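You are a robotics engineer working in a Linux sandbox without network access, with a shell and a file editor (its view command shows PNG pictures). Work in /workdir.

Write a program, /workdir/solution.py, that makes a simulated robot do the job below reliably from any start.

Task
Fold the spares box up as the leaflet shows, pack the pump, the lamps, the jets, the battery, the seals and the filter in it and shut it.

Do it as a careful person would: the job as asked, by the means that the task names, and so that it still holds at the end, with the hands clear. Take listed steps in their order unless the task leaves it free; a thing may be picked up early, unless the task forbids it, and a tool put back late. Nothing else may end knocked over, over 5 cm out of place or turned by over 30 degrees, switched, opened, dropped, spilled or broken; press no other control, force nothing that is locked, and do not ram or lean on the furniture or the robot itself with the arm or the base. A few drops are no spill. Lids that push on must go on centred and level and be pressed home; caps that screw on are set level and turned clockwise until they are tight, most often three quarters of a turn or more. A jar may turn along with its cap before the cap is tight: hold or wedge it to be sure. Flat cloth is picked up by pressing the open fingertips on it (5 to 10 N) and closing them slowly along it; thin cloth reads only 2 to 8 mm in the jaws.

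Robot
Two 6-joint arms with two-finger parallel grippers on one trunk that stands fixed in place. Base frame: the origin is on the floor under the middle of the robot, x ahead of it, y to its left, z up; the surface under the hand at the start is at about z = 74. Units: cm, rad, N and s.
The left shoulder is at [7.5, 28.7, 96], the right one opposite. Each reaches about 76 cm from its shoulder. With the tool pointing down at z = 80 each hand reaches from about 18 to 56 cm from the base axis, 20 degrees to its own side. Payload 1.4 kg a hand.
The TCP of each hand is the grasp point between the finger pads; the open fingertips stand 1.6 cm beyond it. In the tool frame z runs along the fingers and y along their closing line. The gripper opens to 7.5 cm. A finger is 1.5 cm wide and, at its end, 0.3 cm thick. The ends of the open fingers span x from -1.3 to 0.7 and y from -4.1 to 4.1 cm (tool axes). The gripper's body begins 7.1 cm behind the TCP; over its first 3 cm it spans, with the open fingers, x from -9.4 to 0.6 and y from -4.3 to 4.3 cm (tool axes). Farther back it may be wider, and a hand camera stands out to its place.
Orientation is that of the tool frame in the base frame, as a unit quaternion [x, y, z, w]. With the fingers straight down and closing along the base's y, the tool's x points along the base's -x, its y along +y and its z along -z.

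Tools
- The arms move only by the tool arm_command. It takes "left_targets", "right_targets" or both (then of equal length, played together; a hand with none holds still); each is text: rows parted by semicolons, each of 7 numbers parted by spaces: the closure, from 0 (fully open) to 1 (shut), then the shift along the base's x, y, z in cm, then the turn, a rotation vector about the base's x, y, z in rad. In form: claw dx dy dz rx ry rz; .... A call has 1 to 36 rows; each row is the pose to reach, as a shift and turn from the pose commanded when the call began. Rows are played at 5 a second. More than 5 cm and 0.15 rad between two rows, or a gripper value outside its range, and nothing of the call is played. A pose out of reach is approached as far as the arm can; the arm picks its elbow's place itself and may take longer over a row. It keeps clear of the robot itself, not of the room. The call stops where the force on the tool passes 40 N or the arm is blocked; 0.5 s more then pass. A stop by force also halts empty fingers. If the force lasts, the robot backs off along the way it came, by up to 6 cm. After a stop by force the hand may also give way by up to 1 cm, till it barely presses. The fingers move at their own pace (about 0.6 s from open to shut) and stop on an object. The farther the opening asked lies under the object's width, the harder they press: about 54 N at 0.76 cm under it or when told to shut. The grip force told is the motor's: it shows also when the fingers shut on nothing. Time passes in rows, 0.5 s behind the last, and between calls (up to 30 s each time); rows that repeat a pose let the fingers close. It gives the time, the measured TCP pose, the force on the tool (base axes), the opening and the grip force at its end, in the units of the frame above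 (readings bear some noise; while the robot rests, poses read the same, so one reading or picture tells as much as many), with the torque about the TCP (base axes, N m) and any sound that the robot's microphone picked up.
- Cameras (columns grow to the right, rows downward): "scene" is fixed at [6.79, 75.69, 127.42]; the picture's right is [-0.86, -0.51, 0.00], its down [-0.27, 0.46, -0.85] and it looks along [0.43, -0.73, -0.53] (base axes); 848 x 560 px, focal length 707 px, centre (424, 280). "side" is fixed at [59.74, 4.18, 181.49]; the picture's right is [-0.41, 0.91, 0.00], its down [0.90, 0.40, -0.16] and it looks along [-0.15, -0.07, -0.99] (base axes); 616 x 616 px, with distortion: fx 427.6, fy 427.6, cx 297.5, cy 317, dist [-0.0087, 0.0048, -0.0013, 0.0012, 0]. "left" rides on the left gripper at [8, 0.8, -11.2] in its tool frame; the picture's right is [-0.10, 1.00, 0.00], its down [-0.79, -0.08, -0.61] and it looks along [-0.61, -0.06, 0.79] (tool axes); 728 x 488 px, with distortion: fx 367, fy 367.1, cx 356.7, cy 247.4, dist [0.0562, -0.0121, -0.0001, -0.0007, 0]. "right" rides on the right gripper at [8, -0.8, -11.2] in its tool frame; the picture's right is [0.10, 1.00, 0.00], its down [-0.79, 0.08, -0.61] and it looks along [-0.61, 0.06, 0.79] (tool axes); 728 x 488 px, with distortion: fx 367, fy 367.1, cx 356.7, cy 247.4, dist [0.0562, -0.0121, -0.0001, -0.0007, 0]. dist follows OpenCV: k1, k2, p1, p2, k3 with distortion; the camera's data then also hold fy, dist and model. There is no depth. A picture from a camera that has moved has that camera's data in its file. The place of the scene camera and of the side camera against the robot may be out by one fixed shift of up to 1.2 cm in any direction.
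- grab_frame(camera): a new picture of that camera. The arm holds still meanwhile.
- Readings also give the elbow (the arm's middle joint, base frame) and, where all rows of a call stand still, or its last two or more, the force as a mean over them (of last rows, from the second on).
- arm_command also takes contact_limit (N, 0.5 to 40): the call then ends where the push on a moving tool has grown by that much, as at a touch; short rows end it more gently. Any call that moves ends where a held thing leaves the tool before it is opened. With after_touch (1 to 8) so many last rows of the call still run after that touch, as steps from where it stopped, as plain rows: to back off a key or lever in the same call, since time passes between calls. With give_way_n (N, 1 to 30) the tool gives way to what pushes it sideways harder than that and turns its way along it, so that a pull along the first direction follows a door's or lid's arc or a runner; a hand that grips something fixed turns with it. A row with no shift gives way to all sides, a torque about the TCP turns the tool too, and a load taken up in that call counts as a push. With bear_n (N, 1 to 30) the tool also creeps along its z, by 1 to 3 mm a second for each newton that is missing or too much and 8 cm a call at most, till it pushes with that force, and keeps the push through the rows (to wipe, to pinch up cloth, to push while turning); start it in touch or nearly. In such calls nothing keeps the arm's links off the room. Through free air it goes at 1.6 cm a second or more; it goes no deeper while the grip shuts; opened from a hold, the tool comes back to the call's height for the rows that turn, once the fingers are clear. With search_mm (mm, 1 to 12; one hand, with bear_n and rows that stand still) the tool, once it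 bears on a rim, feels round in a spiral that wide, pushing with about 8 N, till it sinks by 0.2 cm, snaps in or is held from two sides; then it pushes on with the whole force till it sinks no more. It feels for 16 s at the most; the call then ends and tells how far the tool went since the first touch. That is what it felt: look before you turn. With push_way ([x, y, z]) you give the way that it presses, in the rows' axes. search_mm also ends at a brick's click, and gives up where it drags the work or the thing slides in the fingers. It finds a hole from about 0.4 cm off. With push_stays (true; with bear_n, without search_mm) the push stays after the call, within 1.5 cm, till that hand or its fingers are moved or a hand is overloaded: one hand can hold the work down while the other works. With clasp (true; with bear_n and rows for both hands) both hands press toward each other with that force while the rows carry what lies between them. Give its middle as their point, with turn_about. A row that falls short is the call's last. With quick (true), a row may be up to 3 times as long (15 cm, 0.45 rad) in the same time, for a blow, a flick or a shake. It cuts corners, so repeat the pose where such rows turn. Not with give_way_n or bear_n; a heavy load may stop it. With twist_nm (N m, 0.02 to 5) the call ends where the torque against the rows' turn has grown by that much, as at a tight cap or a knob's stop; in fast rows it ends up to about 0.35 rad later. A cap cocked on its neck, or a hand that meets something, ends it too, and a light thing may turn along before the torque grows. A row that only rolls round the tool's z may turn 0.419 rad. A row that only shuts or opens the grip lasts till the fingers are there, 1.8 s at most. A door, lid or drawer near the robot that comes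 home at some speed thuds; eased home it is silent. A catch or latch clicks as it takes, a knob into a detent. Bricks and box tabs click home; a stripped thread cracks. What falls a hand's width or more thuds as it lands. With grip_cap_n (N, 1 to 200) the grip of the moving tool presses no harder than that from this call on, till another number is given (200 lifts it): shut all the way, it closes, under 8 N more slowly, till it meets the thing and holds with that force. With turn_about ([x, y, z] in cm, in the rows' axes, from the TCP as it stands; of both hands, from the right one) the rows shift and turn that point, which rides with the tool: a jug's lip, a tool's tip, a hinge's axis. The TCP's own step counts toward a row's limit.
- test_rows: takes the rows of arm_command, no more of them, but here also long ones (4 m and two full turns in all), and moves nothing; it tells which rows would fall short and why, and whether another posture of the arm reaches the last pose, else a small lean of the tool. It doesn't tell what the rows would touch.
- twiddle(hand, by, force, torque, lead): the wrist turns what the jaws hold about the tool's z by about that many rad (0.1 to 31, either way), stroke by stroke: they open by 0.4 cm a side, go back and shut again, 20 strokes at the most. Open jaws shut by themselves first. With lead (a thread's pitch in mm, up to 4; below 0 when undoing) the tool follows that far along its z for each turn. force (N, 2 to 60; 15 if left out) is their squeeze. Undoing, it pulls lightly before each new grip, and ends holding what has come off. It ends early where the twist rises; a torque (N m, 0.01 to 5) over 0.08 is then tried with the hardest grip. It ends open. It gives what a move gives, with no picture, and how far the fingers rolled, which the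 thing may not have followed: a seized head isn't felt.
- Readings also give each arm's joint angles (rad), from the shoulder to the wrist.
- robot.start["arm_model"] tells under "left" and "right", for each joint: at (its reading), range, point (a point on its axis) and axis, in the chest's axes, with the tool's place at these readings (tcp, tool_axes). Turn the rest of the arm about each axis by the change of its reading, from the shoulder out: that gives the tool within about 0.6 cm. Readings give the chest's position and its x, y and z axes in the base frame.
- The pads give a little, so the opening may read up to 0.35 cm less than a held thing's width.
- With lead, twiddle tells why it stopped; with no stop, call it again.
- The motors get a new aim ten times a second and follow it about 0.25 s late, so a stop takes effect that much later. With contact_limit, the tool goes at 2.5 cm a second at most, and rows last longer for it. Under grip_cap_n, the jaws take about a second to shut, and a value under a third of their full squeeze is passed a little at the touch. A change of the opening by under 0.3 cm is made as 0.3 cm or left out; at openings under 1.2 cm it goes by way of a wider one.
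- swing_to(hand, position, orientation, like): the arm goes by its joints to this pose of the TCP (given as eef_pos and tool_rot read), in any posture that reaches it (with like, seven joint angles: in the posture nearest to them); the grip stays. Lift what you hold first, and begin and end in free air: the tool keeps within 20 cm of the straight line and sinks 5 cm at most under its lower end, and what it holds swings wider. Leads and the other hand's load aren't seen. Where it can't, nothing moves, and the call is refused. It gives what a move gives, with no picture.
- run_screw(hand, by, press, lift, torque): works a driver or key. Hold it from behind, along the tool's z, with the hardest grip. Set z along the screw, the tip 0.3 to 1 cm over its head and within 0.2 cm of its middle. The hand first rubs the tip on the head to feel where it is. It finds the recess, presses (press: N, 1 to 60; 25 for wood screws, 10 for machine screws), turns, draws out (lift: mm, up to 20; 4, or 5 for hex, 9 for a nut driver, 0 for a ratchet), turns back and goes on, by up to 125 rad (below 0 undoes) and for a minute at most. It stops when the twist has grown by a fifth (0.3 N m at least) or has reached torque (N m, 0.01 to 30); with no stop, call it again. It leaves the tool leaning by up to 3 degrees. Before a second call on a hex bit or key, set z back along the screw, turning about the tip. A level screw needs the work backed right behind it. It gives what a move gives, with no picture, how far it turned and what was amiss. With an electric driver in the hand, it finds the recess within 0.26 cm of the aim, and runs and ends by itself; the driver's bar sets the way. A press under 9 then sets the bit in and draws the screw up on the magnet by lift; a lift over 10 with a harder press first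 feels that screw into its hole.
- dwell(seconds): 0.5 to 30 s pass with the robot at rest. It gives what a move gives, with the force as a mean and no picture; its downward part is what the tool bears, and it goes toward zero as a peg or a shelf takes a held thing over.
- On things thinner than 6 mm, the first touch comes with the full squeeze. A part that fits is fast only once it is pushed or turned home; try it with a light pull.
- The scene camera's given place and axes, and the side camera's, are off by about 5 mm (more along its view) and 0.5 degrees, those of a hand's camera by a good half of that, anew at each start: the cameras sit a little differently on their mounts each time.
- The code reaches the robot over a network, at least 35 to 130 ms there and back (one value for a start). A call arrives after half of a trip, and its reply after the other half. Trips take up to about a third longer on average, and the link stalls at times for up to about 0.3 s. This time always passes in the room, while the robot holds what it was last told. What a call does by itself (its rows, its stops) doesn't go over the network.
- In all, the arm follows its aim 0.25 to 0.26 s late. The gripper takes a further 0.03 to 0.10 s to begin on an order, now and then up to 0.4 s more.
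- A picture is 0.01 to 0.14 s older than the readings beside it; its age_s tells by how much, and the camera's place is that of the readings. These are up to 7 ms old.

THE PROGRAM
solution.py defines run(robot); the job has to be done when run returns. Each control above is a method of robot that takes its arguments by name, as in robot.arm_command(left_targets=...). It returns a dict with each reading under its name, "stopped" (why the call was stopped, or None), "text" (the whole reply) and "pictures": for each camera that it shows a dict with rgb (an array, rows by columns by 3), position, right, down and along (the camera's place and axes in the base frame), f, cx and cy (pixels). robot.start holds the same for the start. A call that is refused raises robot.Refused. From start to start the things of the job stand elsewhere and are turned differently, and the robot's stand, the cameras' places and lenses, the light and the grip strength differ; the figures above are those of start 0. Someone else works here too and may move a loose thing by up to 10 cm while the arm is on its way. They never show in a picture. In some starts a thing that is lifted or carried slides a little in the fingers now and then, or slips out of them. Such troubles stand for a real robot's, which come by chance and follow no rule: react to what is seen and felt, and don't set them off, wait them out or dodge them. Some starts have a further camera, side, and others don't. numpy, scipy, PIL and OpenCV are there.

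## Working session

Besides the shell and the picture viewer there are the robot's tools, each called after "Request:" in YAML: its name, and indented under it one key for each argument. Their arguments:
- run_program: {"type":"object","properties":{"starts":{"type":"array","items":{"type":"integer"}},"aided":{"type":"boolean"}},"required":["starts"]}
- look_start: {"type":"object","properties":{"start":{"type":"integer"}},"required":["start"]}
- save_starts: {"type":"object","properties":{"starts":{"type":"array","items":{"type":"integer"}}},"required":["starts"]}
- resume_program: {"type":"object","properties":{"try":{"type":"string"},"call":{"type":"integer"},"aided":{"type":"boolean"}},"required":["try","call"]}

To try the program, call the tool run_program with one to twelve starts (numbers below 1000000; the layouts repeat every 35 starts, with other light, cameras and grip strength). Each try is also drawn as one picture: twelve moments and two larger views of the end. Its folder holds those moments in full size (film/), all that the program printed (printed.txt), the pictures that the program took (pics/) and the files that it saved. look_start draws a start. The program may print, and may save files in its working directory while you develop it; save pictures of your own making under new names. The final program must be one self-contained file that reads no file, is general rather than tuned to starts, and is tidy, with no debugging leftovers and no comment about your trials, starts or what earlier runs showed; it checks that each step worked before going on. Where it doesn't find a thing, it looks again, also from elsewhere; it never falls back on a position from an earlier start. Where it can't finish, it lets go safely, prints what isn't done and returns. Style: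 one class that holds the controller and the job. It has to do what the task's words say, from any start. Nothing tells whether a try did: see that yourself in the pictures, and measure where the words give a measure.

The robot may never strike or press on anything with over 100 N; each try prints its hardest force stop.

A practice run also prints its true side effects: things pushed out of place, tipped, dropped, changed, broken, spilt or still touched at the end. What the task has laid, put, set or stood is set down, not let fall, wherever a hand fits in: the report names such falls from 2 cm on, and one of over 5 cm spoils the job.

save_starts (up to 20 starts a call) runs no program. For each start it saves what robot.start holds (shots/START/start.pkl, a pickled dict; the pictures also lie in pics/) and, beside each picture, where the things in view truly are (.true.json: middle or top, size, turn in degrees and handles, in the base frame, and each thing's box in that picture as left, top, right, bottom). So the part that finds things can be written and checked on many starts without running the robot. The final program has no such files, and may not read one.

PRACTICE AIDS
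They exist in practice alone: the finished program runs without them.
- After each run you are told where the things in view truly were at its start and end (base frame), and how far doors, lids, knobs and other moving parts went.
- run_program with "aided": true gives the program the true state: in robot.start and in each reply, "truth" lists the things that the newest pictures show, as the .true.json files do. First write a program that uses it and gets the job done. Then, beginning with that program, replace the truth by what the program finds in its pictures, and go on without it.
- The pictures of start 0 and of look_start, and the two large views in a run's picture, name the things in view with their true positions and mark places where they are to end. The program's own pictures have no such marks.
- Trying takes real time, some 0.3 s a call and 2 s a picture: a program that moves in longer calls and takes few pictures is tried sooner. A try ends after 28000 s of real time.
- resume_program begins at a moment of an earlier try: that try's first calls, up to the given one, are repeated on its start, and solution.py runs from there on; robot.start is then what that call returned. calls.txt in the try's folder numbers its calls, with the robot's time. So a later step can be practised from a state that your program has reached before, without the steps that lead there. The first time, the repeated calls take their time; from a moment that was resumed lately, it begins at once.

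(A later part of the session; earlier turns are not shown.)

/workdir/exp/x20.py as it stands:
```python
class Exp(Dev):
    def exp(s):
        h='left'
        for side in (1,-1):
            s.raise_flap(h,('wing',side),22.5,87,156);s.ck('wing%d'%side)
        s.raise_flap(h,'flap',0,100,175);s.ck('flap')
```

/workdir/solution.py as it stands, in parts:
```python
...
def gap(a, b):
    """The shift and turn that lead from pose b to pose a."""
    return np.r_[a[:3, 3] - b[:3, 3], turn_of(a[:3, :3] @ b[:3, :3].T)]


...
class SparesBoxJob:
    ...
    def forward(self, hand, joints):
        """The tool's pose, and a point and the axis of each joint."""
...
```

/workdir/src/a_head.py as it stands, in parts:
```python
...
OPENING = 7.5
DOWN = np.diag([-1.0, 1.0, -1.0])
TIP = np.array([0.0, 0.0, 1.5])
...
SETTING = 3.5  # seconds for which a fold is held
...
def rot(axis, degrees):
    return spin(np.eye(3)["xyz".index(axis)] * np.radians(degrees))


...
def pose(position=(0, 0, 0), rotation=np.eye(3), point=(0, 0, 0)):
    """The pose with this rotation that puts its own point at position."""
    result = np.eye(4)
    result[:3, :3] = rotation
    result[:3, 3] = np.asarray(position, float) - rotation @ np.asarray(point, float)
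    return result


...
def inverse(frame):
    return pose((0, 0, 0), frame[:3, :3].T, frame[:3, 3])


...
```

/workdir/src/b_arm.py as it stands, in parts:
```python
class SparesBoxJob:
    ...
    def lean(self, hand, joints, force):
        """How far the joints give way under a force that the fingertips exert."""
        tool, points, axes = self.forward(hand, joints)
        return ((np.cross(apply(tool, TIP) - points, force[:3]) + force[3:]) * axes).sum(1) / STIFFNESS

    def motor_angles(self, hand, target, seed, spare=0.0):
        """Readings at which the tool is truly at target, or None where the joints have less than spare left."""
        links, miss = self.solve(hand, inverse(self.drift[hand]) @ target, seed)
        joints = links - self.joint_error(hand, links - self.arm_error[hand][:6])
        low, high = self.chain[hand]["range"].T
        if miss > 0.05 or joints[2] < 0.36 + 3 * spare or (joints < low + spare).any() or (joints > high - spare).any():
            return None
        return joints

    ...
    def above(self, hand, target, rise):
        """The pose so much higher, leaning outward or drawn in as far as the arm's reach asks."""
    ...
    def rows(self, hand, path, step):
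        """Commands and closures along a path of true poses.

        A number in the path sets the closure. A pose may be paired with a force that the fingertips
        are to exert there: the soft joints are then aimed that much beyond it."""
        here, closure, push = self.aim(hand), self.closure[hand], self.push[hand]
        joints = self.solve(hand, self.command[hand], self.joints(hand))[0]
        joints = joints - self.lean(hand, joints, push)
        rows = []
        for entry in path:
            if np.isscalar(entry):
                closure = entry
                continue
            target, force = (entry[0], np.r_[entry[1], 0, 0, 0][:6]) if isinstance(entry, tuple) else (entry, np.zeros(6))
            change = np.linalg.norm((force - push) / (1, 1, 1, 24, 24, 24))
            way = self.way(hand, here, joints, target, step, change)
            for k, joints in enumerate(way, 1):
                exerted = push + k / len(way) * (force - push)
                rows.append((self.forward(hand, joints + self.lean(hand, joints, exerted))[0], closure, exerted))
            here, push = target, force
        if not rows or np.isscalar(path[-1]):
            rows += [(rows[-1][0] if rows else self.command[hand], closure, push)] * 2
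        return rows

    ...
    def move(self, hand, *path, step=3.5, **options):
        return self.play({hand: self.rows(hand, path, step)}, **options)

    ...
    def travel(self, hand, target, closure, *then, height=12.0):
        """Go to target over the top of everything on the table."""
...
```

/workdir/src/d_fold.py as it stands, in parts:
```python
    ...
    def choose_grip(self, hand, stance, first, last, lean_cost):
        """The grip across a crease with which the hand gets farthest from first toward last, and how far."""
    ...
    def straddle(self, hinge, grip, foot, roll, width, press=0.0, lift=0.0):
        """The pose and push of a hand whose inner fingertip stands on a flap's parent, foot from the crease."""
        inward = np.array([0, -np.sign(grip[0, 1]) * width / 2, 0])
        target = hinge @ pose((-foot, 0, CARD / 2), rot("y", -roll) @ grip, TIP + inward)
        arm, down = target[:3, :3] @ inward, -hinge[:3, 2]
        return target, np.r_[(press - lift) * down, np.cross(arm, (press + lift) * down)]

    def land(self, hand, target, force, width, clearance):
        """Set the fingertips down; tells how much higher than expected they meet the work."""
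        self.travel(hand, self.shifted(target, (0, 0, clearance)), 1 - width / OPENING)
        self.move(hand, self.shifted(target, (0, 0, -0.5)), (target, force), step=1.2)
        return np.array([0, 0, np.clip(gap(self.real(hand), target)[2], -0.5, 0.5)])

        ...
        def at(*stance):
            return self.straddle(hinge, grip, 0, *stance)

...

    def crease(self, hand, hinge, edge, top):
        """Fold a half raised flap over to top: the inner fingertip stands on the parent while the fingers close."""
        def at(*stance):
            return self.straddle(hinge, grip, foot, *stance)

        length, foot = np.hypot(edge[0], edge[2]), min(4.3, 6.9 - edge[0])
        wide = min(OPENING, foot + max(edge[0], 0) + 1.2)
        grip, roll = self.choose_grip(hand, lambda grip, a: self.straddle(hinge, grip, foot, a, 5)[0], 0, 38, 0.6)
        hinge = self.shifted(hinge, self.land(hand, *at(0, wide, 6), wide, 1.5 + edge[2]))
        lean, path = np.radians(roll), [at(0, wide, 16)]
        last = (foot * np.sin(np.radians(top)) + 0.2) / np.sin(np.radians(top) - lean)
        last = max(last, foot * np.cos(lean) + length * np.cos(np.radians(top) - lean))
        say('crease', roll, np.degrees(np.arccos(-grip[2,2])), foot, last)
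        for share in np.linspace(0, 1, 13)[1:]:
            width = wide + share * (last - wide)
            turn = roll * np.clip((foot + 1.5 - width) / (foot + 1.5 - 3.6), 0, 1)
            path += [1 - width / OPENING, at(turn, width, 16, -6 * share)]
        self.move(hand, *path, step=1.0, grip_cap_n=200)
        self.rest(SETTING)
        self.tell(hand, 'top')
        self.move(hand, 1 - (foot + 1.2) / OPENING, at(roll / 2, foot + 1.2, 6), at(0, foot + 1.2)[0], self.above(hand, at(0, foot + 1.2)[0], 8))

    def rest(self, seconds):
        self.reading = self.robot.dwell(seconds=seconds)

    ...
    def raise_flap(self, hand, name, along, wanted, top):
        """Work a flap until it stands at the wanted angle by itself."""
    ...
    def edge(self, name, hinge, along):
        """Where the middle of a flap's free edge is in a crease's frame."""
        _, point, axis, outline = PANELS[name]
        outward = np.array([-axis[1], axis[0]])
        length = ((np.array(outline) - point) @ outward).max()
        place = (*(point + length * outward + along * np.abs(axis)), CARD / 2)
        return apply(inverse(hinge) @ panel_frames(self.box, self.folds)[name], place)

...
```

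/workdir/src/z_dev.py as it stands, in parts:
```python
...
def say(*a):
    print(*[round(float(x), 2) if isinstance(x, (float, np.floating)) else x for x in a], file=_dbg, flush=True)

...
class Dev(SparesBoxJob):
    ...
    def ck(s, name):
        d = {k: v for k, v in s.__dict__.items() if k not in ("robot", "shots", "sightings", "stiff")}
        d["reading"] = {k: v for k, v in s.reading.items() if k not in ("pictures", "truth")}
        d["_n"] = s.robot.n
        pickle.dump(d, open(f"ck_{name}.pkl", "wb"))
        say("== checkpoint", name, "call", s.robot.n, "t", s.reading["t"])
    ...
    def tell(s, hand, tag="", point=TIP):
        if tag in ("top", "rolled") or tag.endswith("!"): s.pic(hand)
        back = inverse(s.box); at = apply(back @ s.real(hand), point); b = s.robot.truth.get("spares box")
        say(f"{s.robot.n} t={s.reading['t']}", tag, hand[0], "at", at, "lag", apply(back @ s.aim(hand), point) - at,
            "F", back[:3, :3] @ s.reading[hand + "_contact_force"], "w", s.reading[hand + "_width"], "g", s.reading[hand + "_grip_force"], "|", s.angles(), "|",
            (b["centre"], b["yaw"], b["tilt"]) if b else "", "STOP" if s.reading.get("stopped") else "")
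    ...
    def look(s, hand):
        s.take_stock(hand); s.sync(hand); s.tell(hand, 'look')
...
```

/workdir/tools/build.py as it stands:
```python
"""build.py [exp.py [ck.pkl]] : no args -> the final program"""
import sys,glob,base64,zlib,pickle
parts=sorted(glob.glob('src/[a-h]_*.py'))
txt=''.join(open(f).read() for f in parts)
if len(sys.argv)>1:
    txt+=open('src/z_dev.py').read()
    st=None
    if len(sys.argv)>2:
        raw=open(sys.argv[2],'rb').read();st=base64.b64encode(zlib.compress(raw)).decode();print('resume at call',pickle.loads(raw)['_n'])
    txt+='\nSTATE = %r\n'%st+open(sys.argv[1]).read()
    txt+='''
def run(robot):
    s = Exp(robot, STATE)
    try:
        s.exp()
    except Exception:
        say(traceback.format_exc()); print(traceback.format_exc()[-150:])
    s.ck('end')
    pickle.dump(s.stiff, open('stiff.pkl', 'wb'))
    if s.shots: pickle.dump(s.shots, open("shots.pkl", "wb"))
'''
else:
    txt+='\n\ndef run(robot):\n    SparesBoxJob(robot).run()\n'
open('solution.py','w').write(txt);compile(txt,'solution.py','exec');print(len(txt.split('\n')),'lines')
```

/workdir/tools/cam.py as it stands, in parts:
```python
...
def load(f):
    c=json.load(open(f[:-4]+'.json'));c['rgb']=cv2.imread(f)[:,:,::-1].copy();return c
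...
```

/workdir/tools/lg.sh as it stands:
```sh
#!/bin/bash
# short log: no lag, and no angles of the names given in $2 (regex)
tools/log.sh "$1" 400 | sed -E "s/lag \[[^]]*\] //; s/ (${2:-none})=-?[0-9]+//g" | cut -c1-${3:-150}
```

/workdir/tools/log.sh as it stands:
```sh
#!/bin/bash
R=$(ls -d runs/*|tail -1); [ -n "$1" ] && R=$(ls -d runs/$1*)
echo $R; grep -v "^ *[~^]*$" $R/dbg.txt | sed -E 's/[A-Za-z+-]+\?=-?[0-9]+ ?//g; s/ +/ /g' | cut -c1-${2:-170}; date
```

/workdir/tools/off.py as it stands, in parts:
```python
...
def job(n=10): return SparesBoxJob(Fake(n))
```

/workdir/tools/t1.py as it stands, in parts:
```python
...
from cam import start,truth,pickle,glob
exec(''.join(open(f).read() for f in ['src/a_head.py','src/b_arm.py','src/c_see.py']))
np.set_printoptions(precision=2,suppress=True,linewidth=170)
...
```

Request:
resume_program:
  try: "runs/052_start10"
  call: 282
  aided: true

```text
start 10: the program ran to its end; ended at 548 s after 52 calls; force stops 0; side effects: none; picture: runs/056_start10/film.png
truly, at the start (base frame, cm): spares box middle [34.9, 1.3, 74.1], turned -9.0 degrees; pump middle [64.8, 42.1, 75.0], turned -92.0 degrees; spares box inside top [34.9, 1.5, 74.3], turned -9.0 degrees; lamps middle [21.8, 36.0, 74.8], turned 100.0 degrees; jets middle [48.6, 41.2, 74.9], turned -56.0 degrees; battery middle [47.7, -23.5, 75.0], turned -49.0 degrees; seals middle [22.6, -26.4, 74.8], turned 124.0 degrees; filter middle [32.2, -39.1, 75.0], turned -131.0 degrees; spares box left back ear middle [23.9, 13.9, 74.1], turned to 0.0 degrees (shut 90.0, open 0.0); spares box back wall middle [36.5, 12.0, 74.1], turned to -0.0 degrees (shut 90.0, open 0.0); spares box left lid wing middle [26.5, 24.3, 74.1], turned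 to 0.0 degrees (shut 90.0, open 0.0); spares box lid middle [38.1, 22.2, 74.1], turned to 0.0 degrees (shut 90.0, open 0.0); spares box left side middle [22.2, 3.3, 74.1], turned to 0.0 degrees (shut 90.0, open 0.0); spares box lid flap middle [39.6, 32.0, 74.1], turned to 0.0 degrees (shut 90.0, open 0.0); spares box right back ear middle [49.2, 10.0, 74.1], turned to 0.0 degrees (shut 90.0, open 0.0); spares box right lid wing middle [49.7, 20.8, 74.1], turned to 0.0 degrees (shut 90.0, open 0.0)
truly, at the end (base frame, cm): spares box middle [33.9, 2.2, 74.1], turned 10.0 degrees; pump middle [64.8, 42.1, 75.0], turned -92.0 degrees; spares box inside top [33.8, 2.4, 74.3], turned 10.0 degrees; lamps middle [19.4, 36.5, 74.8], turned 63.0 degrees; jets middle [48.6, 41.2, 74.9], turned -56.0 degrees; battery middle [48.1, -23.8, 75.0], turned -53.0 degrees; seals middle [22.6, -26.4, 74.8], turned 124.0 degrees; filter middle [32.2, -39.1, 75.0], turned -131.0 degrees; spares box right lid wing middle [39.9, 25.1, 76.2], turned to 82.1 degrees (shut 90.0, open 0.0); spares box lid middle [30.2, 23.0, 74.1], turned to -0.0 degrees (shut 90.0, open 0.0); spares box lid flap middle [28.4, 32.7, 74.2], turned to 0.7 degrees (shut 90.0, open 0.0); spares box right back ear middle [39.6, 11.3, 76.9], turned to 87.3 degrees (shut 90.0, open 0.0); spares box back wall middle [32.0, 12.8, 74.1], turned to 0.0 degrees (shut 90.0, open 0.0); spares box left lid wing middle [18.5, 21.2, 74.2], turned to 0.4 degrees (shut 90.0, open 0.0); spares box left back ear middle [25.3, 8.8, 76.8], turned to 87.2 degrees (shut 90.0, open 0.0); spares box right side middle [43.9, 4.0, 76.8], turned to 89.0 degrees (shut 90.0, open 0.0)
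truly, parts that move: spares box left back ear turns from 90 (shut) to 0 (open) degrees: 0 at the start, 0 to 87.6 on the way, 87.2 at the end; spares box back wall turns from 90 (shut) to 0 (open) degrees: -0 at the start, -0.2 to -0 on the way, 0 at the end; spares box left lid wing turns from 90 (shut) to 0 (open) degrees: 0 at the start, 0 to 0.5 on the way, 0.4 at the end; spares box lid turns from 90 (shut) to 0 (open) degrees: 0 at the start, 0 to 0.1 on the way, -0 at the end; spares box left side turns from 90 (shut) to 0 (open) degrees: 0 at the start, 0 to 89.2 on the way, 89.2 at the end; spares box lid flap turns from 90 (shut) to 0 (open) degrees: 0 at the start, 0 to 0.7 on the way, 0.7 at the end; spares box right back ear turns from 90 (shut) to 0 (open) degrees: 0 at the start, 0 to 87.7 on the way, 87.3 at the end; spares box right lid wing turns from 90 (shut) to 0 (open) degrees: 0 at the start, 0 to 122.2 on the way, 82.1 at the end
ile "solution.py", line 832, in raise_flap
    raise Unfinished(f"the {name} doesn't stay up")
<run_path>.Unfinished: the ('wing', 1) doesn't stay up
```

```bash
cd /workdir && tools/lg.sh "" 'top|in|fr|S.|F.|B.' 135
```

```text
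runs/056_start10
283 t=438.9 look l at [-7.06 23.65 17.03] F [ 0.59 0.16 -0.2 ] w 3.69 g 0.0 | W+=1 | ([37.0, 2.0, 74.2], -6.0, 0) 
pry 46.0 0.0
287 t=447.1 bite l at [11.92 22.72 0.05] F [ 2.04 0.71 21.5 ] w 4.19 g 16.0 | | ([37.0, 2.0, 74.2], -6.0, 0) 
 ! stopped 288 stopped in row 18 (left hand): the arm was blocked; the commanded pose is now the measured one
289 t=451.8 rolled l at [12.17 22.64 3.03] F [ 0.54 -0.35 0. ] w 3.74 g 0.1 | W+=19 | ([37.0, 2.0, 74.2], -6.0, 0) STOP
291 t=454.9 look l at [11.37 21.87 5.34] F [-0.04 -0.71 -1.3 ] w 5.3 g 0.1 | W+=19 | ([36.8, 1.9, 74.1], -5.0, 0) 
pry 46.0 0.0
295 t=460.9 bite l at [11.97 22.79 0.13] F [ 1.64 -0.46 20.8 ] w 4.13 g 16.5 | W+=14 | ([36.8, 1.9, 74.2], -5.0, 0) 
 ! stopped 296 stopped in row 18 (left hand): the arm was blocked; the commanded pose is now the measured one
297 t=465.6 rolled l at [11.6 22.52 2.49] F [-0.42 0.27 -1.6 ] w 3.64 g 0.1 | W+=28 | ([36.9, 1.8, 74.1], -6.0, 0) STOP
299 t=468.6 look l at [11.3 22.74 5.77] F [ 0.02 -0.2 -1.5 ] w 5.12 g 0.1 | W+=28 | ([36.8, 1.9, 74.1], -5.0, 0) 
pry 46.0 0.0
303 t=475.2 bite l at [11.51 22.64 0.06] F [ 1.89 0.16 22. ] w 3.95 g 10.1 | W+=27 | ([36.8, 1.9, 74.2], -5.0, 0) 
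 ! stopped 304 stopped in row 18 (left hand): the arm was blocked (hand on something outside); the commanded pose is now the measured o
305 t=480.4 rolled l at [11.78 22.66 2.77] F [ 1.16 -0.71 0.9 ] w 3.04 g 0.1 | W+=39 | ([37.0, 1.9, 74.2], -6.0, 0) STOP
307 t=483.5 look l at [11.1 22.31 5.34] F [ 0.45 -0.67 -0.9 ] w 4.84 g 0.0 | W+=39 | ([36.7, 2.0, 74.1], -4.0, 0) 
crease 38 0.0 3.43 1.81
 ! stopped 310 stopped in row 26 (left hand): the arm was blocked (hand on something outside); the commanded pose is now the measured o
312 t=496.4 top l at [ 8.37 22.46 2.22] F [ 0.92 -0.24 1.6 ] w 1.69 g 1.3 | flap=1 W+=108 | ([36.2, 1.9, 74.2], -2.0, 0) 
314 t=499.8 look l at [ 8.7 21.9 6.53] F [-0.1 0.5 -0.3] w 4.6 g 0.2 | flap=1 W+=73 | ([35.8, 2.0, 74.2], 0.0, 0) 
crease 38 0.0 4.3 2.21
 ! stopped 317 stopped in row 25 (left hand): the arm was blocked (hand on something outside); the commanded pose is now the measured o
319 t=513.1 top l at [ 7.72 22.35 2.22] F [ 1.1 -0.7 0.7] w 2.21 g 1.0 | flap=1 W+=116 | ([35.6, 1.9, 74.2], 1.0, 0) 
321 t=516.4 look l at [ 8.3 21.95 6.76] F [-0.93 -0.43 -0.7 ] w 5.51 g 0.1 | flap=1 W+=77 | ([35.1, 2.1, 74.2], 4.0, 0) 
crease 38 0.0 4.3 2.21
 ! stopped 324 stopped in row 21 (left hand): the arm was blocked (hand on something outside); the commanded pose is now the measured o
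326 t=528.7 top l at [ 7.54 22.3 2.17] F [0.26 0.78 1.3 ] w 2.13 g 1.2 | flap=1 W+=122 | ([35.0, 2.0, 74.2], 5.0, 0) 
328 t=531.9 look l at [ 7.84 22.35 6.77] F [-1.45 -0.32 -0.4 ] w 5.54 g 0.1 | flap=1 W+=80 | ([34.5, 2.2, 74.1], 7.0, 0) 
crease 38 0.0 4.3 2.21
 ! stopped 331 stopped in row 22 (left hand): the arm was blocked (hand on something outside); the commanded pose is now the measured o
333 t=545.0 top l at [ 7.6 22.22 2.13] F [0.83 0.2 0.6 ] w 2.13 g 1.1 | flap=1 W+=122 | ([34.4, 2.1, 74.2], 8.0, 0) 
Traceback (most recent call last):
 File "solution.py", line 1034, in run
 s.exp()
 File "solution.py", line 1028, in exp
 s.raise_flap(h,('wing',side),22.5,87,156);s.ck('wing%d'%side)
 File "solution.py", line 832, in raise_flap
 raise Unfinished(f"the {name} doesn't stay up")
<run_path>.Unfinished: the ('wing', 1) doesn't stay up
== checkpoint end call 334 t 548.2
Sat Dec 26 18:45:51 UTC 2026
```

```bash
cd /workdir && cat tools/off.py; cat > tmp/blk.py <<'E'
import pickle,sys,numpy as np
sys.path.insert(0,'tools')
from off import *
np.set_printoptions(precision=2,suppress=True,linewidth=200)
j=job(10)
import solution as S
for r in sys.argv[1:]:
    d=pickle.load(open(f'runs/{r}_start10/stiff.pkl','rb'))
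    for k,(h,qc,q,F,M,fw,stop) in enumerate(d):
        if h!='left':continue
        g=S.gap(j.forward(h,qc)[0],j.forward(h,q)[0])
        if np.linalg.norm(g[:3])>3.3 or stop: print(k//2,'pos %.2f rot %.3f'%(np.linalg.norm(g[:3]),np.linalg.norm(g[3:])),g[:3],'dq',qc-q,'q3 %.2f'%qc[2],'Fz',F[2],'STOP' if stop else '')
E
python3 tmp/blk.py 055
```

```text
"""offline access to the library"""
import glob,pickle,numpy as np
np.set_printoptions(precision=2,suppress=True,linewidth=200)
exec(''.join(open(f).read() for f in sorted(glob.glob('/workdir/src/[a-h]_*.py'))))
class Fake:
    def __init__(s,n): s.start=pickle.load(open(f'/workdir/shots/{n}/start.pkl','rb'))
def job(n=10): return SparesBoxJob(Fake(n))
1 pos 7.98 rot 0.142 [-3.56  1.86 -6.9 ] dq [-0.01  0.12  0.06 -0.07  0.08  0.  ] q3 1.29 Fz 20.7 
2 pos 7.79 rot 0.138 [-3.48  1.83 -6.72] dq [-0.01  0.12  0.07 -0.07  0.08  0.  ] q3 1.32 Fz 20.9 
3 pos 7.25 rot 0.141 [-3.61  1.49 -6.11] dq [-0.    0.11  0.06 -0.05  0.07  0.  ] q3 1.43 Fz 20.2 
4 pos 7.01 rot 0.156 [-4.1   1.36 -5.52] dq [ 0.    0.1   0.06 -0.02  0.07 -0.01] q3 1.58 Fz 19.6 
5 pos 8.35 rot 0.212 [-5.69  1.69 -5.87] dq [-0.    0.11  0.06  0.03  0.07 -0.02] q3 1.73 Fz 19.3 
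6 pos 10.18 rot 0.284 [-7.68  1.91 -6.4 ] dq [-0.01  0.12  0.07  0.09  0.07 -0.03] q3 1.89 Fz 19.9 
7 pos 12.25 rot 0.354 [-9.86  1.99 -7.  ] dq [-0.    0.12  0.09  0.14  0.07 -0.04] q3 2.03 Fz 21.6 
8 pos 0.00 rot 0.000 [0. 0. 0.] dq [0. 0. 0. 0. 0. 0.] q3 2.13 Fz 0.4 STOP
11 pos 7.95 rot 0.147 [-3.56  1.66 -6.92] dq [-0.    0.13  0.05 -0.06  0.08  0.  ] q3 1.30 Fz 23.5 
12 pos 7.63 rot 0.141 [-3.35  1.54 -6.67] dq [ 0.    0.13  0.05 -0.06  0.08  0.  ] q3 1.33 Fz 23.2 
13 pos 7.17 rot 0.139 [-3.51  1.45 -6.08] dq [-0.    0.11  0.05 -0.05  0.07 -0.  ] q3 1.44 Fz 19.4 
14 pos 7.06 rot 0.165 [-4.12  1.25 -5.6 ] dq [ 0.    0.11  0.04 -0.    0.06 -0.01] q3 1.59 Fz 20.9 
15 pos 8.26 rot 0.211 [-5.62  1.59 -5.84] dq [-0.    0.11  0.06  0.03  0.06 -0.02] q3 1.73 Fz 19.6 
16 pos 9.83 rot 0.280 [-7.41  1.6  -6.26] dq [-0.    0.12  0.06  0.09  0.07 -0.04] q3 1.89 Fz 21.3 
17 pos 11.48 rot 0.334 [-9.09  1.95 -6.74] dq [-0.01  0.12  0.07  0.13  0.06 -0.05] q3 2.04 Fz 19.9 
18 pos 13.38 rot 0.415 [-10.93   1.9   -7.47] dq [-0.    0.12  0.07  0.21  0.07 -0.06] q3 2.21 Fz 23.0 
19 pos 0.00 rot 0.000 [0. 0. 0.] dq [0. 0. 0. 0. 0. 0.] q3 2.28 Fz 0.2 STOP
22 pos 7.60 rot 0.149 [-3.6   1.67 -6.48] dq [-0.    0.12  0.06 -0.06  0.09  0.02] q3 1.40 Fz 23.0 
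23 pos 7.52 rot 0.148 [-3.59  1.81 -6.35] dq [-0.    0.12  0.06 -0.06  0.09  0.02] q3 1.43 Fz 22.1 
24 pos 7.04 rot 0.149 [-3.74  1.55 -5.76] dq [-0.    0.11  0.06 -0.04  0.08  0.01] q3 1.53 Fz 21.7 
25 pos 6.57 rot 0.153 [-4.03  1.4  -5.  ] dq [-0.    0.09  0.06 -0.01  0.07  0.  ] q3 1.67 Fz 17.2 
26 pos 8.24 rot 0.221 [-5.83  1.69 -5.58] dq [-0.    0.11  0.06  0.04  0.08 -0.01] q3 1.81 Fz 19.5 
27 pos 10.20 rot 0.304 [-7.92  1.88 -6.14] dq [-0.    0.12  0.05  0.12  0.08 -0.02] q3 1.96 Fz 21.2 
28 pos 11.97 rot 0.363 [-9.76  2.   -6.64] dq [-0.    0.12  0.07  0.16  0.08 -0.03] q3 2.10 Fz 21.4 
29 pos 0.00 rot 0.000 [0. 0. 0.] dq [0. 0. 0. 0. 0. 0.] q3 2.19 Fz 0.3 STOP
32 pos 4.13 rot 0.035 [-1.42  0.05 -3.88] dq [ 0.    0.1   0.04 -0.11  0.01 -0.  ] q3 1.94 Fz 22.0 
33 pos 4.09 rot 0.038 [-1.42 -0.23 -3.83] dq [ 0.01  0.09  0.04 -0.11  0.02  0.01] q3 1.95 Fz 22.9 
34 pos 3.73 rot 0.045 [-1.39 -0.29 -3.44] dq [ 0.02  0.08  0.05 -0.1   0.03  0.03] q3 1.95 Fz 20.8 
35 pos 3.41 rot 0.035 [-1.27 -0.48 -3.13] dq [ 0.02  0.08  0.04 -0.08  0.01  0.03] q3 1.96 Fz 19.6 
36 pos 3.87 rot 0.040 [-1.48 -0.91 -3.46] dq [ 0.02  0.08  0.04 -0.09 -0.01  0.04] q3 1.96 Fz 19.8 
37 pos 4.39 rot 0.063 [-1.47 -1.45 -3.88] dq [ 0.02  0.1   0.03 -0.09 -0.04  0.06] q3 1.96 Fz 21.3 
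38 pos 4.96 rot 0.104 [-1.43 -1.89 -4.36] dq [ 0.01  0.1   0.02 -0.09 -0.09  0.06] q3 1.95 Fz 21.7 
39 pos 5.69 rot 0.140 [-1.11 -2.6  -4.93] dq [ 0.02  0.1   0.03 -0.12 -0.13  0.08] q3 1.91 Fz 22.7 
40 pos 6.54 rot 0.189 [-0.71 -3.16 -5.69] dq [ 0.01  0.11  0.01 -0.14 -0.17  0.09] q3 1.86 Fz 25.1 
41 pos 7.55 rot 0.249 [-0.44 -3.55 -6.65] dq [ 0.01  0.1   0.02 -0.19 -0.21  0.1 ] q3 1.79 Fz 23.2 
44 pos 4.01 rot 0.036 [-1.38  0.02 -3.76] dq [ 0.    0.09  0.04 -0.1   0.02 -0.  ] q3 1.95 Fz 25.4 
45 pos 4.05 rot 0.041 [-1.42 -0.2  -3.79] dq [ 0.01  0.1   0.04 -0.1   0.02  0.01] q3 1.95 Fz 21.7 
46 pos 3.78 rot 0.046 [-1.47 -0.26 -3.47] dq [ 0.01  0.09  0.04 -0.09  0.02  0.02] q3 1.96 Fz 21.8 
47 pos 3.38 rot 0.040 [-1.36 -0.53 -3.05] dq [ 0.02  0.08  0.03 -0.07  0.01  0.03] q3 1.96 Fz 19.4 
48 pos 3.76 rot 0.048 [-1.44 -0.89 -3.36] dq [ 0.01  0.09  0.03 -0.07 -0.02  0.04] q3 1.97 Fz 21.4 
49 pos 4.20 rot 0.068 [-1.49 -1.37 -3.67] dq [ 0.02  0.09  0.03 -0.07 -0.05  0.05] q3 1.97 Fz 18.6 
50 pos 4.93 rot 0.097 [-1.47 -1.93 -4.29] dq [ 0.02  0.1   0.03 -0.09 -0.09  0.06] q3 1.95 Fz 18.4 
51 pos 5.69 rot 0.143 [-1.16 -2.63 -4.91] dq [ 0.02  0.1   0.02 -0.11 -0.13  0.08] q3 1.92 Fz 21.5 
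52 pos 6.59 rot 0.193 [-0.75 -3.24 -5.69] dq [ 0.02  0.11  0.01 -0.14 -0.17  0.09] q3 1.87 Fz 23.1 
53 pos 7.58 rot 0.250 [-0.45 -3.69 -6.61] dq [ 0.01  0.11  0.01 -0.17 -0.21  0.1 ] q3 1.80 Fz 25.3 
56 pos 3.99 rot 0.033 [-1.33  0.   -3.76] dq [ 0.    0.09  0.04 -0.1   0.01 -0.  ] q3 1.95 Fz 21.9 
57 pos 4.07 rot 0.042 [-1.48 -0.25 -3.78] dq [ 0.01  0.09  0.04 -0.1   0.02  0.01] q3 1.95 Fz 24.1 
58 pos 3.72 rot 0.048 [-1.42 -0.16 -3.43] dq [ 0.02  0.09  0.04 -0.09  0.03  0.01] q3 1.96 Fz 22.3 
60 pos 3.61 rot 0.041 [-1.5  -0.22 -3.28] dq [ 0.01  0.08  0.04 -0.08  0.01  0.03] q3 1.97 Fz 15.4 
61 pos 4.91 rot 0.074 [-1.63 -1.81 -4.26] dq [ 0.02  0.11  0.04 -0.1  -0.06  0.06] q3 1.97 Fz 23.3 
62 pos 5.49 rot 0.114 [-1.39 -2.59 -4.63] dq [ 0.03  0.11  0.03 -0.11 -0.1   0.08] q3 1.94 Fz 25.2 
63 pos 6.35 rot 0.149 [-1.08 -3.28 -5.34] dq [ 0.03  0.12  0.02 -0.13 -0.13  0.1 ] q3 1.90 Fz 27.1 
64 pos 7.38 rot 0.205 [-0.7  -3.87 -6.25] dq [ 0.03  0.12  0.02 -0.17 -0.17  0.12] q3 1.84 Fz 27.4 
65 pos 8.49 rot 0.251 [-0.41 -4.3  -7.31] dq [ 0.03  0.13  0.01 -0.2  -0.19  0.14] q3 1.77 Fz 28.7 
68 pos 4.37 rot 0.146 [-3.95 -0.4  -1.81] dq [ 0.02  0.07  0.05 -0.01 -0.1   0.02] q3 2.72 Fz 21.1 
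69 pos 4.43 rot 0.150 [-3.99 -0.5  -1.86] dq [ 0.02  0.07  0.04 -0.   -0.1   0.03] q3 2.71 Fz 23.7 
70 pos 3.99 rot 0.131 [-3.53 -0.62 -1.77] dq [ 0.02  0.07  0.04 -0.02 -0.1   0.02] q3 2.65 Fz 21.1 
74 pos 4.36 rot 0.133 [ 1.48 -2.16 -3.49] dq [ 0.01  0.08  0.02 -0.2  -0.08 -0.03] q3 2.24 Fz 24.7 
75 pos 6.29 rot 0.208 [ 3.42 -2.46 -4.67] dq [ 0.01  0.07  0.02 -0.28 -0.06 -0.04] q3 2.08 Fz 23.5 
76 pos 8.41 rot 0.286 [ 5.06 -2.7  -6.15] dq [ 0.01  0.08  0.   -0.35 -0.05 -0.05] q3 1.92 Fz 24.1 
77 pos 10.37 rot 0.357 [ 6.15 -2.77 -7.87] dq [ 0.01  0.08 -0.   -0.41 -0.04 -0.07] q3 1.75 Fz 23.9 
80 pos 4.51 rot 0.155 [-4.1 -0.5 -1.8] dq [ 0.02  0.07  0.04 -0.   -0.11  0.03] q3 2.72 Fz 21.4 
81 pos 4.39 rot 0.154 [-3.94 -0.55 -1.86] dq [ 0.02  0.07  0.04 -0.   -0.11  0.03] q3 2.70 Fz 20.4 
82 pos 4.00 rot 0.140 [-3.53 -0.68 -1.76] dq [ 0.02  0.07  0.04 -0.01 -0.1   0.02] q3 2.64 Fz 20.0 
83 pos 3.31 rot 0.107 [-2.65 -0.91 -1.77] dq [ 0.02  0.06  0.03 -0.03 -0.09  0.02] q3 2.55 Fz 19.7 
86 pos 4.27 rot 0.133 [ 1.39 -2.13 -3.43] dq [ 0.02  0.07  0.03 -0.21 -0.07 -0.02] q3 2.23 Fz 20.7 
87 pos 6.14 rot 0.203 [ 3.32 -2.44 -4.56] dq [ 0.01  0.07  0.02 -0.27 -0.06 -0.04] q3 2.07 Fz 22.5 
88 pos 8.18 rot 0.283 [ 4.86 -2.65 -6.02] dq [ 0.01  0.07  0.01 -0.35 -0.05 -0.05] q3 1.91 Fz 23.2 
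89 pos 10.08 rot 0.342 [ 5.93 -2.73 -7.68] dq [ 0.01  0.08 -0.01 -0.4  -0.04 -0.06] q3 1.75 Fz 24.1 
92 pos 4.59 rot 0.151 [-4.16 -0.51 -1.87] dq [ 0.03  0.07  0.05 -0.01 -0.1   0.03] q3 2.71 Fz 22.3 
93 pos 4.72 rot 0.161 [-4.28 -0.58 -1.9 ] dq [ 0.03  0.07  0.04  0.01 -0.11  0.03] q3 2.69 Fz 18.8 
94 pos 4.23 rot 0.148 [-3.7  -0.78 -1.91] dq [ 0.02  0.07  0.03  0.   -0.11  0.02] q3 2.59 Fz 19.8 
97 pos 3.91 rot 0.123 [ 1.23 -2.1  -3.07] dq [ 0.01  0.07  0.02 -0.18 -0.08 -0.02] q3 2.27 Fz 21.9 
98 pos 5.26 rot 0.174 [ 2.79 -2.35 -3.78] dq [ 0.01  0.08  0.01 -0.24 -0.07 -0.03] q3 2.15 Fz 21.7 
99 pos 7.28 rot 0.241 [ 4.57 -2.69 -4.98] dq [ 0.01  0.08 -0.   -0.3  -0.06 -0.05] q3 1.99 Fz 26.1 
100 pos 9.26 rot 0.329 [ 5.97 -2.86 -6.47] dq [ 0.01  0.07  0.01 -0.39 -0.05 -0.06] q3 1.83 Fz 28.2 
101 pos 11.24 rot 0.392 [ 7.02 -2.89 -8.29] dq [ 0.    0.08 -0.01 -0.44 -0.05 -0.08] q3 1.67 Fz 26.6 
```

```bash
cd /workdir && python3 - <<'E'
s=open('src/b_arm.py').read()
s=s.replace('''                exerted = push + k / len(way) * (force - push)
''','''                exerted = self.bearable(hand, joints, push + k / len(way) * (force - push))
''')
s=s.replace('''    def motor_angles(self''','''    def bearable(self, hand, joints, force):
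        """As much of a force as the arm can exert before it trails its command so far that it counts as blocked."""
        trail = gap(self.forward(hand, joints + self.lean(hand, joints, force))[0], self.forward(hand, joints)[0])
        return force / max(1.0, np.linalg.norm(trail[:3]) / 9.0)

    def motor_angles(self''')
open('src/b_arm.py','w').write(s)
s=open('src/d_fold.py').read()
s=s.replace("[at(0, wide, 16)]","[at(0, wide, 14)]").replace("at(turn, width, 16, -6 * share)","at(turn, width, 14 - 3 * share, -4 * share)")
open('src/d_fold.py','w').write(s)
E
python3 tools/build.py exp/x20.py runs/052_start10/ck_ears.pkl
```

```text
resume at call 282
1045 lines
```

Request:
resume_program:
  try: "runs/052_start10"
  call: 282
  aided: true

```text
start 10: the program ran to its end; ended at 524 s after 41 calls; force stops 0; side effects: none; picture: runs/057_start10/film.png
truly, at the start (base frame, cm): spares box middle [34.9, 1.3, 74.1], turned -9.0 degrees; pump middle [64.8, 42.1, 75.0], turned -92.0 degrees; spares box inside top [34.9, 1.5, 74.3], turned -9.0 degrees; lamps middle [21.8, 36.0, 74.8], turned 100.0 degrees; jets middle [48.6, 41.2, 74.9], turned -56.0 degrees; battery middle [47.7, -23.5, 75.0], turned -49.0 degrees; seals middle [22.6, -26.4, 74.8], turned 124.0 degrees; filter middle [32.2, -39.1, 75.0], turned -131.0 degrees; spares box left back ear middle [23.9, 13.9, 74.1], turned to 0.0 degrees (shut 90.0, open 0.0); spares box back wall middle [36.5, 12.0, 74.1], turned to -0.0 degrees (shut 90.0, open 0.0); spares box left lid wing middle [26.5, 24.3, 74.1], turned to 0.0 degrees (shut 90.0, open 0.0); spares box lid middle [38.1, 22.2, 74.1], turned to 0.0 degrees (shut 90.0, open 0.0); spares box left side middle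 [22.2, 3.3, 74.1], turned to 0.0 degrees (shut 90.0, open 0.0); spares box lid flap middle [39.6, 32.0, 74.1], turned to 0.0 degrees (shut 90.0, open 0.0); spares box right back ear middle [49.2, 10.0, 74.1], turned to 0.0 degrees (shut 90.0, open 0.0); spares box right lid wing middle [49.7, 20.8, 74.1], turned to 0.0 degrees (shut 90.0, open 0.0)
truly, at the end (base frame, cm): spares box middle [35.6, 1.8, 74.2], turned -1.0 degrees; pump middle [64.8, 42.1, 75.0], turned -92.0 degrees; spares box inside top [35.6, 1.9, 74.3], turned -1.0 degrees; lamps middle [21.8, 36.0, 74.8], turned 100.0 degrees; jets middle [48.6, 41.2, 74.9], turned -56.0 degrees; battery middle [48.1, -23.8, 75.0], turned -53.0 degrees; seals middle [22.6, -26.4, 74.8], turned 124.0 degrees; filter middle [32.2, -39.1, 75.0], turned -131.0 degrees; spares box right lid wing middle [45.9, 23.0, 76.2], turned to 87.9 degrees (shut 90.0, open 0.0); spares box lid middle [36.1, 22.9, 74.1], turned to 0.0 degrees (shut 90.0, open 0.0); spares box lid flap middle [36.4, 32.7, 74.2], turned to 0.6 degrees (shut 90.0, open 0.0); spares box right back ear middle [43.1, 9.6, 76.9], turned to 87.4 degrees (shut 90.0, open 0.0); spares box back wall middle [35.9, 12.6, 74.2], turned to -0.0 degrees (shut 90.0, open 0.0); spares box left lid wing middle [24.4, 23.5, 74.2], turned to 0.4 degrees (shut 90.0, open 0.0); spares box left back ear middle [28.6, 9.9, 76.8], turned to 87.1 degrees (shut 90.0, open 0.0); spares box right side middle [45.8, 1.5, 76.8], turned to 89.0 degrees (shut 90.0, open 0.0)
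truly, parts that move: spares box left back ear turns from 90 (shut) to 0 (open) degrees: 0 at the start, 0 to 87.6 on the way, 87.1 at the end; spares box back wall turns from 90 (shut) to 0 (open) degrees: -0 at the start, -0.1 to -0 on the way, -0 at the end; spares box left lid wing turns from 90 (shut) to 0 (open) degrees: 0 at the start, 0 to 0.4 on the way, 0.4 at the end; spares box lid turns from 90 (shut) to 0 (open) degrees: 0 at the start, 0 to 0.1 on the way, 0 at the end; spares box left side turns from 90 (shut) to 0 (open) degrees: 0 at the start, 0 to 89.2 on the way, 89.2 at the end; spares box lid flap turns from 90 (shut) to 0 (open) degrees: 0 at the start, 0 to 0.6 on the way, 0.6 at the end; spares box right back ear turns from 90 (shut) to 0 (open) degrees: 0 at the start, 0 to 87.7 on the way, 87.4 at the end; spares box right lid wing turns from 90 (shut) to 0 (open) degrees: 0 at the start, 0 to 148.6 on the way, 87.9 at the end
 line 748, in choose_grip
    raise Unfinished(f"the {hand} hand can't reach the crease")
<run_path>.Unfinished: the left hand can't reach the crease
```

```bash
cd /workdir && tools/lg.sh "" 'top|in|fr|S.|F.|B.' 135
```

```text
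runs/057_start10
283 t=438.9 look l at [-7.06 23.65 17.03] F [ 0.59 0.16 -0.2 ] w 3.69 g 0.0 | W+=1 | ([37.0, 2.0, 74.2], -6.0, 0) 
pry 46.0 0.0
287 t=447.5 bite l at [11.93 22.71 0.1 ] F [ 1.92 -0.11 21.8 ] w 4.24 g 16.7 | | ([37.0, 2.0, 74.2], -6.0, 0) 
290 t=455.3 rolled l at [ 9.66 22.68 0.52] F [ 3.34 -0.26 5.2 ] w 0.05 g 0.0 | W+=19 | ([36.9, 2.0, 74.2], -6.0, 0) 
292 t=458.3 look l at [12.45 22.39 7.28] F [ 0.87 -0.62 0. ] w 5.33 g 0.1 | W+=19 | ([36.9, 2.0, 74.2], -6.0, 0) 
pry 46.0 0.0
296 t=464.8 bite l at [11.77 22.59 0.08] F [ 2.19 -0.78 20.7 ] w 4.13 g 15.9 | W+=19 | ([37.0, 2.0, 74.2], -6.0, 0) 
299 t=472.5 rolled l at [10.91 22.63 2.05] F [ 0.02 -1.2 11.6 ] w 3.3 g 8.5 | W+=72 | ([37.0, 2.0, 74.2], -6.0, 0) 
301 t=475.6 look l at [12.59 22.49 7.23] F [-1.74 0.46 -0.4 ] w 5.1 g 0.1 | W+=39 | ([36.9, 2.0, 74.2], -5.0, 0) 
crease 38 0.0 3.42 1.8
306 t=488.2 top l at [ 6.63 22.86 0.88] F [ 4.72 -1.21 7.4 ] w 1.82 g 0.0 | W+=124 | ([36.2, 1.8, 74.2], -3.0, 0) 
308 t=491.5 look l at [10.14 22.42 8.57] F [-0.12 0.39 -0.5 ] w 4.6 g 0.0 | W+=71 | ([36.2, 1.8, 74.2], -3.0, 0) 
crease 38 0.0 4.3 2.21
313 t=504.4 top l at [ 5.76 22.66 0.97] F [ 3.34 -0.84 8. ] w 2.21 g 0.3 | W+=144 | ([35.9, 1.8, 74.2], -2.0, 0) 
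315 t=507.7 look l at [ 8.83 22.42 8.96] F [-0.21 0.39 0. ] w 5.51 g 0.1 | W+=83 | ([35.8, 1.8, 74.2], -2.0, 0) 
crease 38 0.0 4.3 2.21
320 t=520.3 top l at [ 5.64 22.81 0.9 ] F [ 3.65 -1.59 8.5 ] w 2.16 g 0.1 | flap=1 W+=149 | ([35.6, 1.8, 74.2], -1.0, 0) 
322 t=523.6 look l at [ 8.63 22.42 8.9 ] F [-0.8 -0.11 0. ] w 5.46 g 0.2 | flap=1 W+=88 | ([35.6, 1.8, 74.2], -1.0, 0) 
== checkpoint wing1 call 322 t 523.6
323 t=523.6 look l at [ 8.63 22.42 8.9 ] F [-0.8 -0.11 0. ] w 5.46 g 0.2 | flap=1 W+=88 | ([35.6, 1.8, 74.2], -1.0, 0) 
Traceback (most recent call last):
 File "solution.py", line 1039, in run
 s.exp()
 File "solution.py", line 1033, in exp
 s.raise_flap(h,('wing',side),22.5,87,156);s.ck('wing%d'%side)
 File "solution.py", line 834, in raise_flap
 self.pry(hand, hinge, self.edge(name, hinge, along))
 File "solution.py", line 770, in pry
 grip, roll = self.choose_grip(hand, lambda grip, a: self.straddle(hinge, grip, 0, a, span)[0], -3.3, 46, 0.6)
 File "solution.py", line 748, in choose_grip
 raise Unfinished(f"the {hand} hand can't reach the crease")
<run_path>.Unfinished: the left hand can't reach the crease
== checkpoint end call 323 t 523.6
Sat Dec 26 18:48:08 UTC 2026
```

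```bash
cd /workdir && python3 - <<'E'
s=open('src/d_fold.py').read()
a=s.index("    def crease(self");b=s.index("    def rest(self")
new='''    def crease(self, hand, hinge, edge, top):
        """Fold a half raised flap over to top: the inner fingertip stands on the parent while the fingers close."""
        def at(*stance):
            return self.straddle(hinge, grip, foot, *stance)

        foot = min(4.0, 6.9 - edge[0])
        span = foot + max(edge[0], 0.3)
        wide = min(OPENING, span + 1.2)
        grip, roll = self.choose_grip(hand, lambda grip, a: self.straddle(hinge, grip, foot, a, 5)[0], 0, 38, 0.6)
        self.land(hand, *at(0, wide, 12), wide, 1.5 + edge[2])
        last = foot * np.sin(np.radians(top)) / np.sin(np.radians(top - roll))
        say('crease', roll, np.degrees(np.arccos(-grip[2,2])), foot, last)
        path = [1 - span / OPENING, at(0, span, 16)]
        for share in np.linspace(0, 1, 11)[1:]:
            width = span + share * (last - span)
            path += [1 - width / OPENING, at(roll * share ** 0.7, width, 16 - 4 * share, -3 * share)]
        self.move(hand, *path, step=1.0, grip_cap_n=200)
        self.rest(SETTING)
        self.tell(hand, 'top')
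        self.move(hand, 1 - (foot + 1.2) / OPENING, at(roll / 2, foot + 1.2, 6), at(0, foot + 1.2)[0], self.above(hand, at(0, foot + 1.2)[0], 8))

'''
s=s[:a]+new+s[b:]
open('src/d_fold.py','w').write(s)
E
cat > exp/x22.py <<'E'
class Exp(Dev):
    def exp(s):
        h='right'
        s.move('left',pose((32,30,92),DOWN))
        up=s.box@pose((0,-7.8,3.0),DOWN@rot('z',0),TIP)
        s.travel(h,s.above(h,up,4.5),0.4,up);s.move(h,1,grip_cap_n=30)
        goal=pose((40,2,74),rot('z',-5));there=goal@inverse(s.box)@up
        s.move(h,there,step=2);s.move(h,0.4,there,there,s.above(h,there,5.5));s.look(h)
        s.move(h,pose((28,-30,94),DOWN))
        h='left'
        s.raise_flap(h,('wing',-1),22.5,89,160);s.ck('wing-1')
        s.raise_flap(h,'flap',0,99,174);s.ck('flap')
E
python3 tools/build.py exp/x22.py runs/057_start10/ck_wing1.pkl
```

```text
resume at call 322
1050 lines
```

Request:
resume_program:
  try: "runs/057_start10"
  call: 322
  aided: true

```text
start 10: the program ran to its end; ended at 651 s after 60 calls; force stops 0; side effects: none; picture: runs/058_start10/film.png
truly, at the start (base frame, cm): spares box middle [34.9, 1.3, 74.1], turned -9.0 degrees; pump middle [64.8, 42.1, 75.0], turned -92.0 degrees; spares box inside top [34.9, 1.5, 74.3], turned -9.0 degrees; lamps middle [21.8, 36.0, 74.8], turned 100.0 degrees; jets middle [48.6, 41.2, 74.9], turned -56.0 degrees; battery middle [47.7, -23.5, 75.0], turned -49.0 degrees; seals middle [22.6, -26.4, 74.8], turned 124.0 degrees; filter middle [32.2, -39.1, 75.0], turned -131.0 degrees; spares box left back ear middle [23.9, 13.9, 74.1], turned to 0.0 degrees (shut 90.0, open 0.0); spares box back wall middle [36.5, 12.0, 74.1], turned to -0.0 degrees (shut 90.0, open 0.0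); spares box left lid wing middle [26.5, 24.3, 74.1], turned to 0.0 degrees (shut 90.0, open 0.0); spares box lid middle [38.1, 22.2, 74.1], turned to 0.0 degrees (shut 90.0, open 0.0); spares box left side middle [22.2, 3.3, 74.1], turned to 0.0 degrees (shut 90.0, open 0.0); spares box lid flap middle [39.6, 32.0, 74.1], turned to 0.0 degrees (shut 90.0, open 0.0); spares box right back ear middle [49.2, 10.0, 74.1], turned to 0.0 degrees (shut 90.0, open 0.0); spares box right lid wing middle [49.7, 20.8, 74.1], turned to 0.0 degrees (shut 90.0, open 0.0)
truly, at the end (base frame, cm): spares box middle [40.2, 1.6, 74.2], turned -5.0 degrees; pump middle [64.8, 42.1, 75.0], turned -92.0 degrees; spares box inside top [40.2, 1.8, 74.3], turned -5.0 degrees; lamps middle [21.8, 36.0, 74.8], turned 100.0 degrees; jets middle [48.6, 41.2, 74.9], turned -56.0 degrees; battery middle [48.1, -23.8, 75.0], turned -53.0 degrees; seals middle [22.6, -26.4, 74.8], turned 124.0 degrees; filter middle [32.2, -39.1, 75.0], turned -131.0 degrees; spares box left lid wing middle [32.4, 23.8, 76.2], turned to 87.8 degrees (shut 90.0, open 0.0); spares box lid middle [42.1, 22.6, 74.1], turned to 0.0 degrees (shut 90.0, open 0.0); spares box lid flap middle [43.0, 32.4, 74.2], turned to 0.6 degrees (shut 90.0, open 0.0); spares box left back ear middle [33.7, 10.2, 76.9], turned to 86.9 degrees (shut 90.0, open 0.0); spares box back wall middle [41.2, 12.4, 74.2], turned to -0.1 degrees (shut 90.0, open 0.0); spares box right lid wing middle [51.9, 22.1, 76.2], turned to 87.6 degrees (shut 90.0, open 0.0); spares box right back ear middle [48.2, 8.9, 76.9], turned to 87.1 degrees (shut 90.0, open 0.0); spares box left side middle [30.1, 2.5, 76.8], turned to 89.0 degrees (shut 90.0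, open 0.0)
truly, parts that move: spares box left back ear turns from 90 (shut) to 0 (open) degrees: 0 at the start, 0 to 87.6 on the way, 86.9 at the end; spares box back wall turns from 90 (shut) to 0 (open) degrees: -0 at the start, -0.1 to -0 on the way, -0.1 at the end; spares box left lid wing turns from 90 (shut) to 0 (open) degrees: 0 at the start, 0 to 147.7 on the way, 87.8 at the end; spares box lid turns from 90 (shut) to 0 (open) degrees: 0 at the start, 0 to 0.1 on the way, 0 at the end; spares box left side turns from 90 (shut) to 0 (open) degrees: 0 at the start, 0 to 89.2 on the way, 89 at the end; spares box lid flap turns from 90 (shut) to 0 (open) degrees: 0 at the start, 0 to 0.6 on the way, 0.6 at the end; spares box right back ear turns from 90 (shut) to 0 (open) degrees: 0 at the start, 0 to 87.7 on the way, 87.1 at the end; spares box right lid wing turns from 90 (shut) to 0 (open) degrees: 0 at the start, 0 to 148.6 on the way, 87.6 at the end
le "solution.py", line 836, in raise_flap
    raise Unfinished(f"the {name} doesn't stay up")
<run_path>.Unfinished: the ('wing', -1) doesn't stay up
```

```bash
cd /workdir && tools/lg.sh "" 'top|in|fr|S.|F.|B.' 150
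```

```text
runs/058_start10
328 t=535.3 look r at [ 0.06 -7.6 8.37] F [-0.33 0.38 -0.4 ] w 4.5 g 0.1 | | ([39.9, 2.0, 74.1], -4.0, 0) 
330 t=537.7 look l at [-9.34 27.74 17.09] F [0.17 0.41 0.3 ] w 5.46 g 0.0 | W+=88 flap=1 | ([39.9, 2.0, 74.1], -4.0, 0) 
pry 46.0 0.0
334 t=546.7 bite l at [-12.16 22.32 0.41] F [ 0.72 -0.35 19.4 ] w 4.34 g 16.5 | W+=88 W-=1 | ([39.8, 2.0, 74.2], -4.0, 0) 
337 t=553.9 rolled l at [-11.02 22.46 2. ] F [-1.73 -1.12 19.7 ] w 4.13 g 13.2 | W+=88 W-=49 | ([39.8, 2.0, 74.2], -4.0, 0) 
339 t=557.4 look l at [-12.52 22.58 7.52] F [ 0.71 -0.05 -2.3 ] w 5.33 g 0.0 | W+=88 W-=23 | ([39.8, 2.0, 74.2], -4.0, 0) 
pry 46.0 0.0
343 t=563.8 bite l at [-12.02 22.31 0.45] F [ 0.45 -0.67 19.6 ] w 4.03 g 15.9 | W+=88 W-=19 | ([39.8, 2.1, 74.2], -4.0, 0) 
346 t=571.1 rolled l at [-10.88 22.48 1.94] F [-2.14 0.56 18.7 ] w 3.9 g 8.3 | W+=88 W-=68 | ([39.8, 2.1, 74.2], -4.0, 0) 
348 t=574.5 look l at [-12.04 22.54 7.61] F [ 0.33 -0.38 -1.2 ] w 4.99 g 0.0 | W+=88 W-=35 | ([39.8, 2.1, 74.2], -4.0, 0) 
crease 38 0.0 3.26 1.32
353 t=586.0 top l at [-8.31 22.15 1.06] F [-4.84 -1.12 12. ] w 1.22 g 0.1 | W+=88 flap=1 W-=118 | ([40.4, 1.6, 74.2], -5.0, 0) 
355 t=589.3 look l at [-9.93 22.78 8.84] F [-0.61 0.15 -0.9 ] w 4.42 g 0.0 | W+=88 flap=1 W-=67 | ([40.4, 1.6, 74.2], -5.0, 0) 
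crease 38 0.0 4.0 1.61
360 t=601.4 top l at [-7.55 22.54 1.15] F [-4.26 -0.66 13.2 ] w 1.59 g 0.0 | W+=88 flap=1 W-=139 | ([40.3, 1.6, 74.2], -5.0, 0) 
362 t=604.7 look l at [-8.09 22.56 8.84] F [-0.6 -0.05 -1.2 ] w 5.2 g 0.0 | W+=88 flap=1 W-=76 | ([40.3, 1.6, 74.2], -5.0, 0) 
crease 38 0.0 4.0 1.61
367 t=617.0 top l at [-7.16 22.42 1.16] F [-2.45 -0.71 12.7 ] w 1.56 g 0.0 | W+=88 flap=1 W-=144 | ([40.3, 1.6, 74.2], -5.0, 0) 
369 t=620.2 look l at [-8.51 22.53 8.59] F [-0.95 0.52 -0.4 ] w 5.15 g 0.0 | W+=88 flap=1 W-=83 | ([40.3, 1.6, 74.2], -5.0, 0) 
crease 38 0.0 4.0 1.61
374 t=632.5 top l at [-7.09 22.48 1.12] F [-2.42 0.1 13.1 ] w 1.61 g 0.2 | W+=88 flap=1 W-=146 | ([40.3, 1.6, 74.2], -5.0, 0) 
376 t=635.7 look l at [-8.47 22.52 8.57] F [-1.49 -0.23 -0.6 ] w 5.2 g 0.0 | W+=88 flap=1 W-=86 | ([40.3, 1.6, 74.2], -5.0, 0) 
crease 38 0.0 4.0 1.61
381 t=648.1 top l at [-7.06 22.51 1.16] F [-3.07 -0.46 13.2 ] w 1.56 g 0.1 | W+=88 flap=1 W-=148 | ([40.2, 1.6, 74.2], -5.0, 0) 
Traceback (most recent call last):
 File "solution.py", line 1044, in run
 s.exp()
 File "solution.py", line 1038, in exp
 s.raise_flap(h,('wing',-1),22.5,89,160);s.ck('wing-1')
 File "solution.py", line 836, in raise_flap
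 raise Unfinished(f"the {name} doesn't stay up")
<run_path>.Unfinished: the ('wing', -1) doesn't stay up
== checkpoint end call 382 t 651.3
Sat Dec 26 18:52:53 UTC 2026
```

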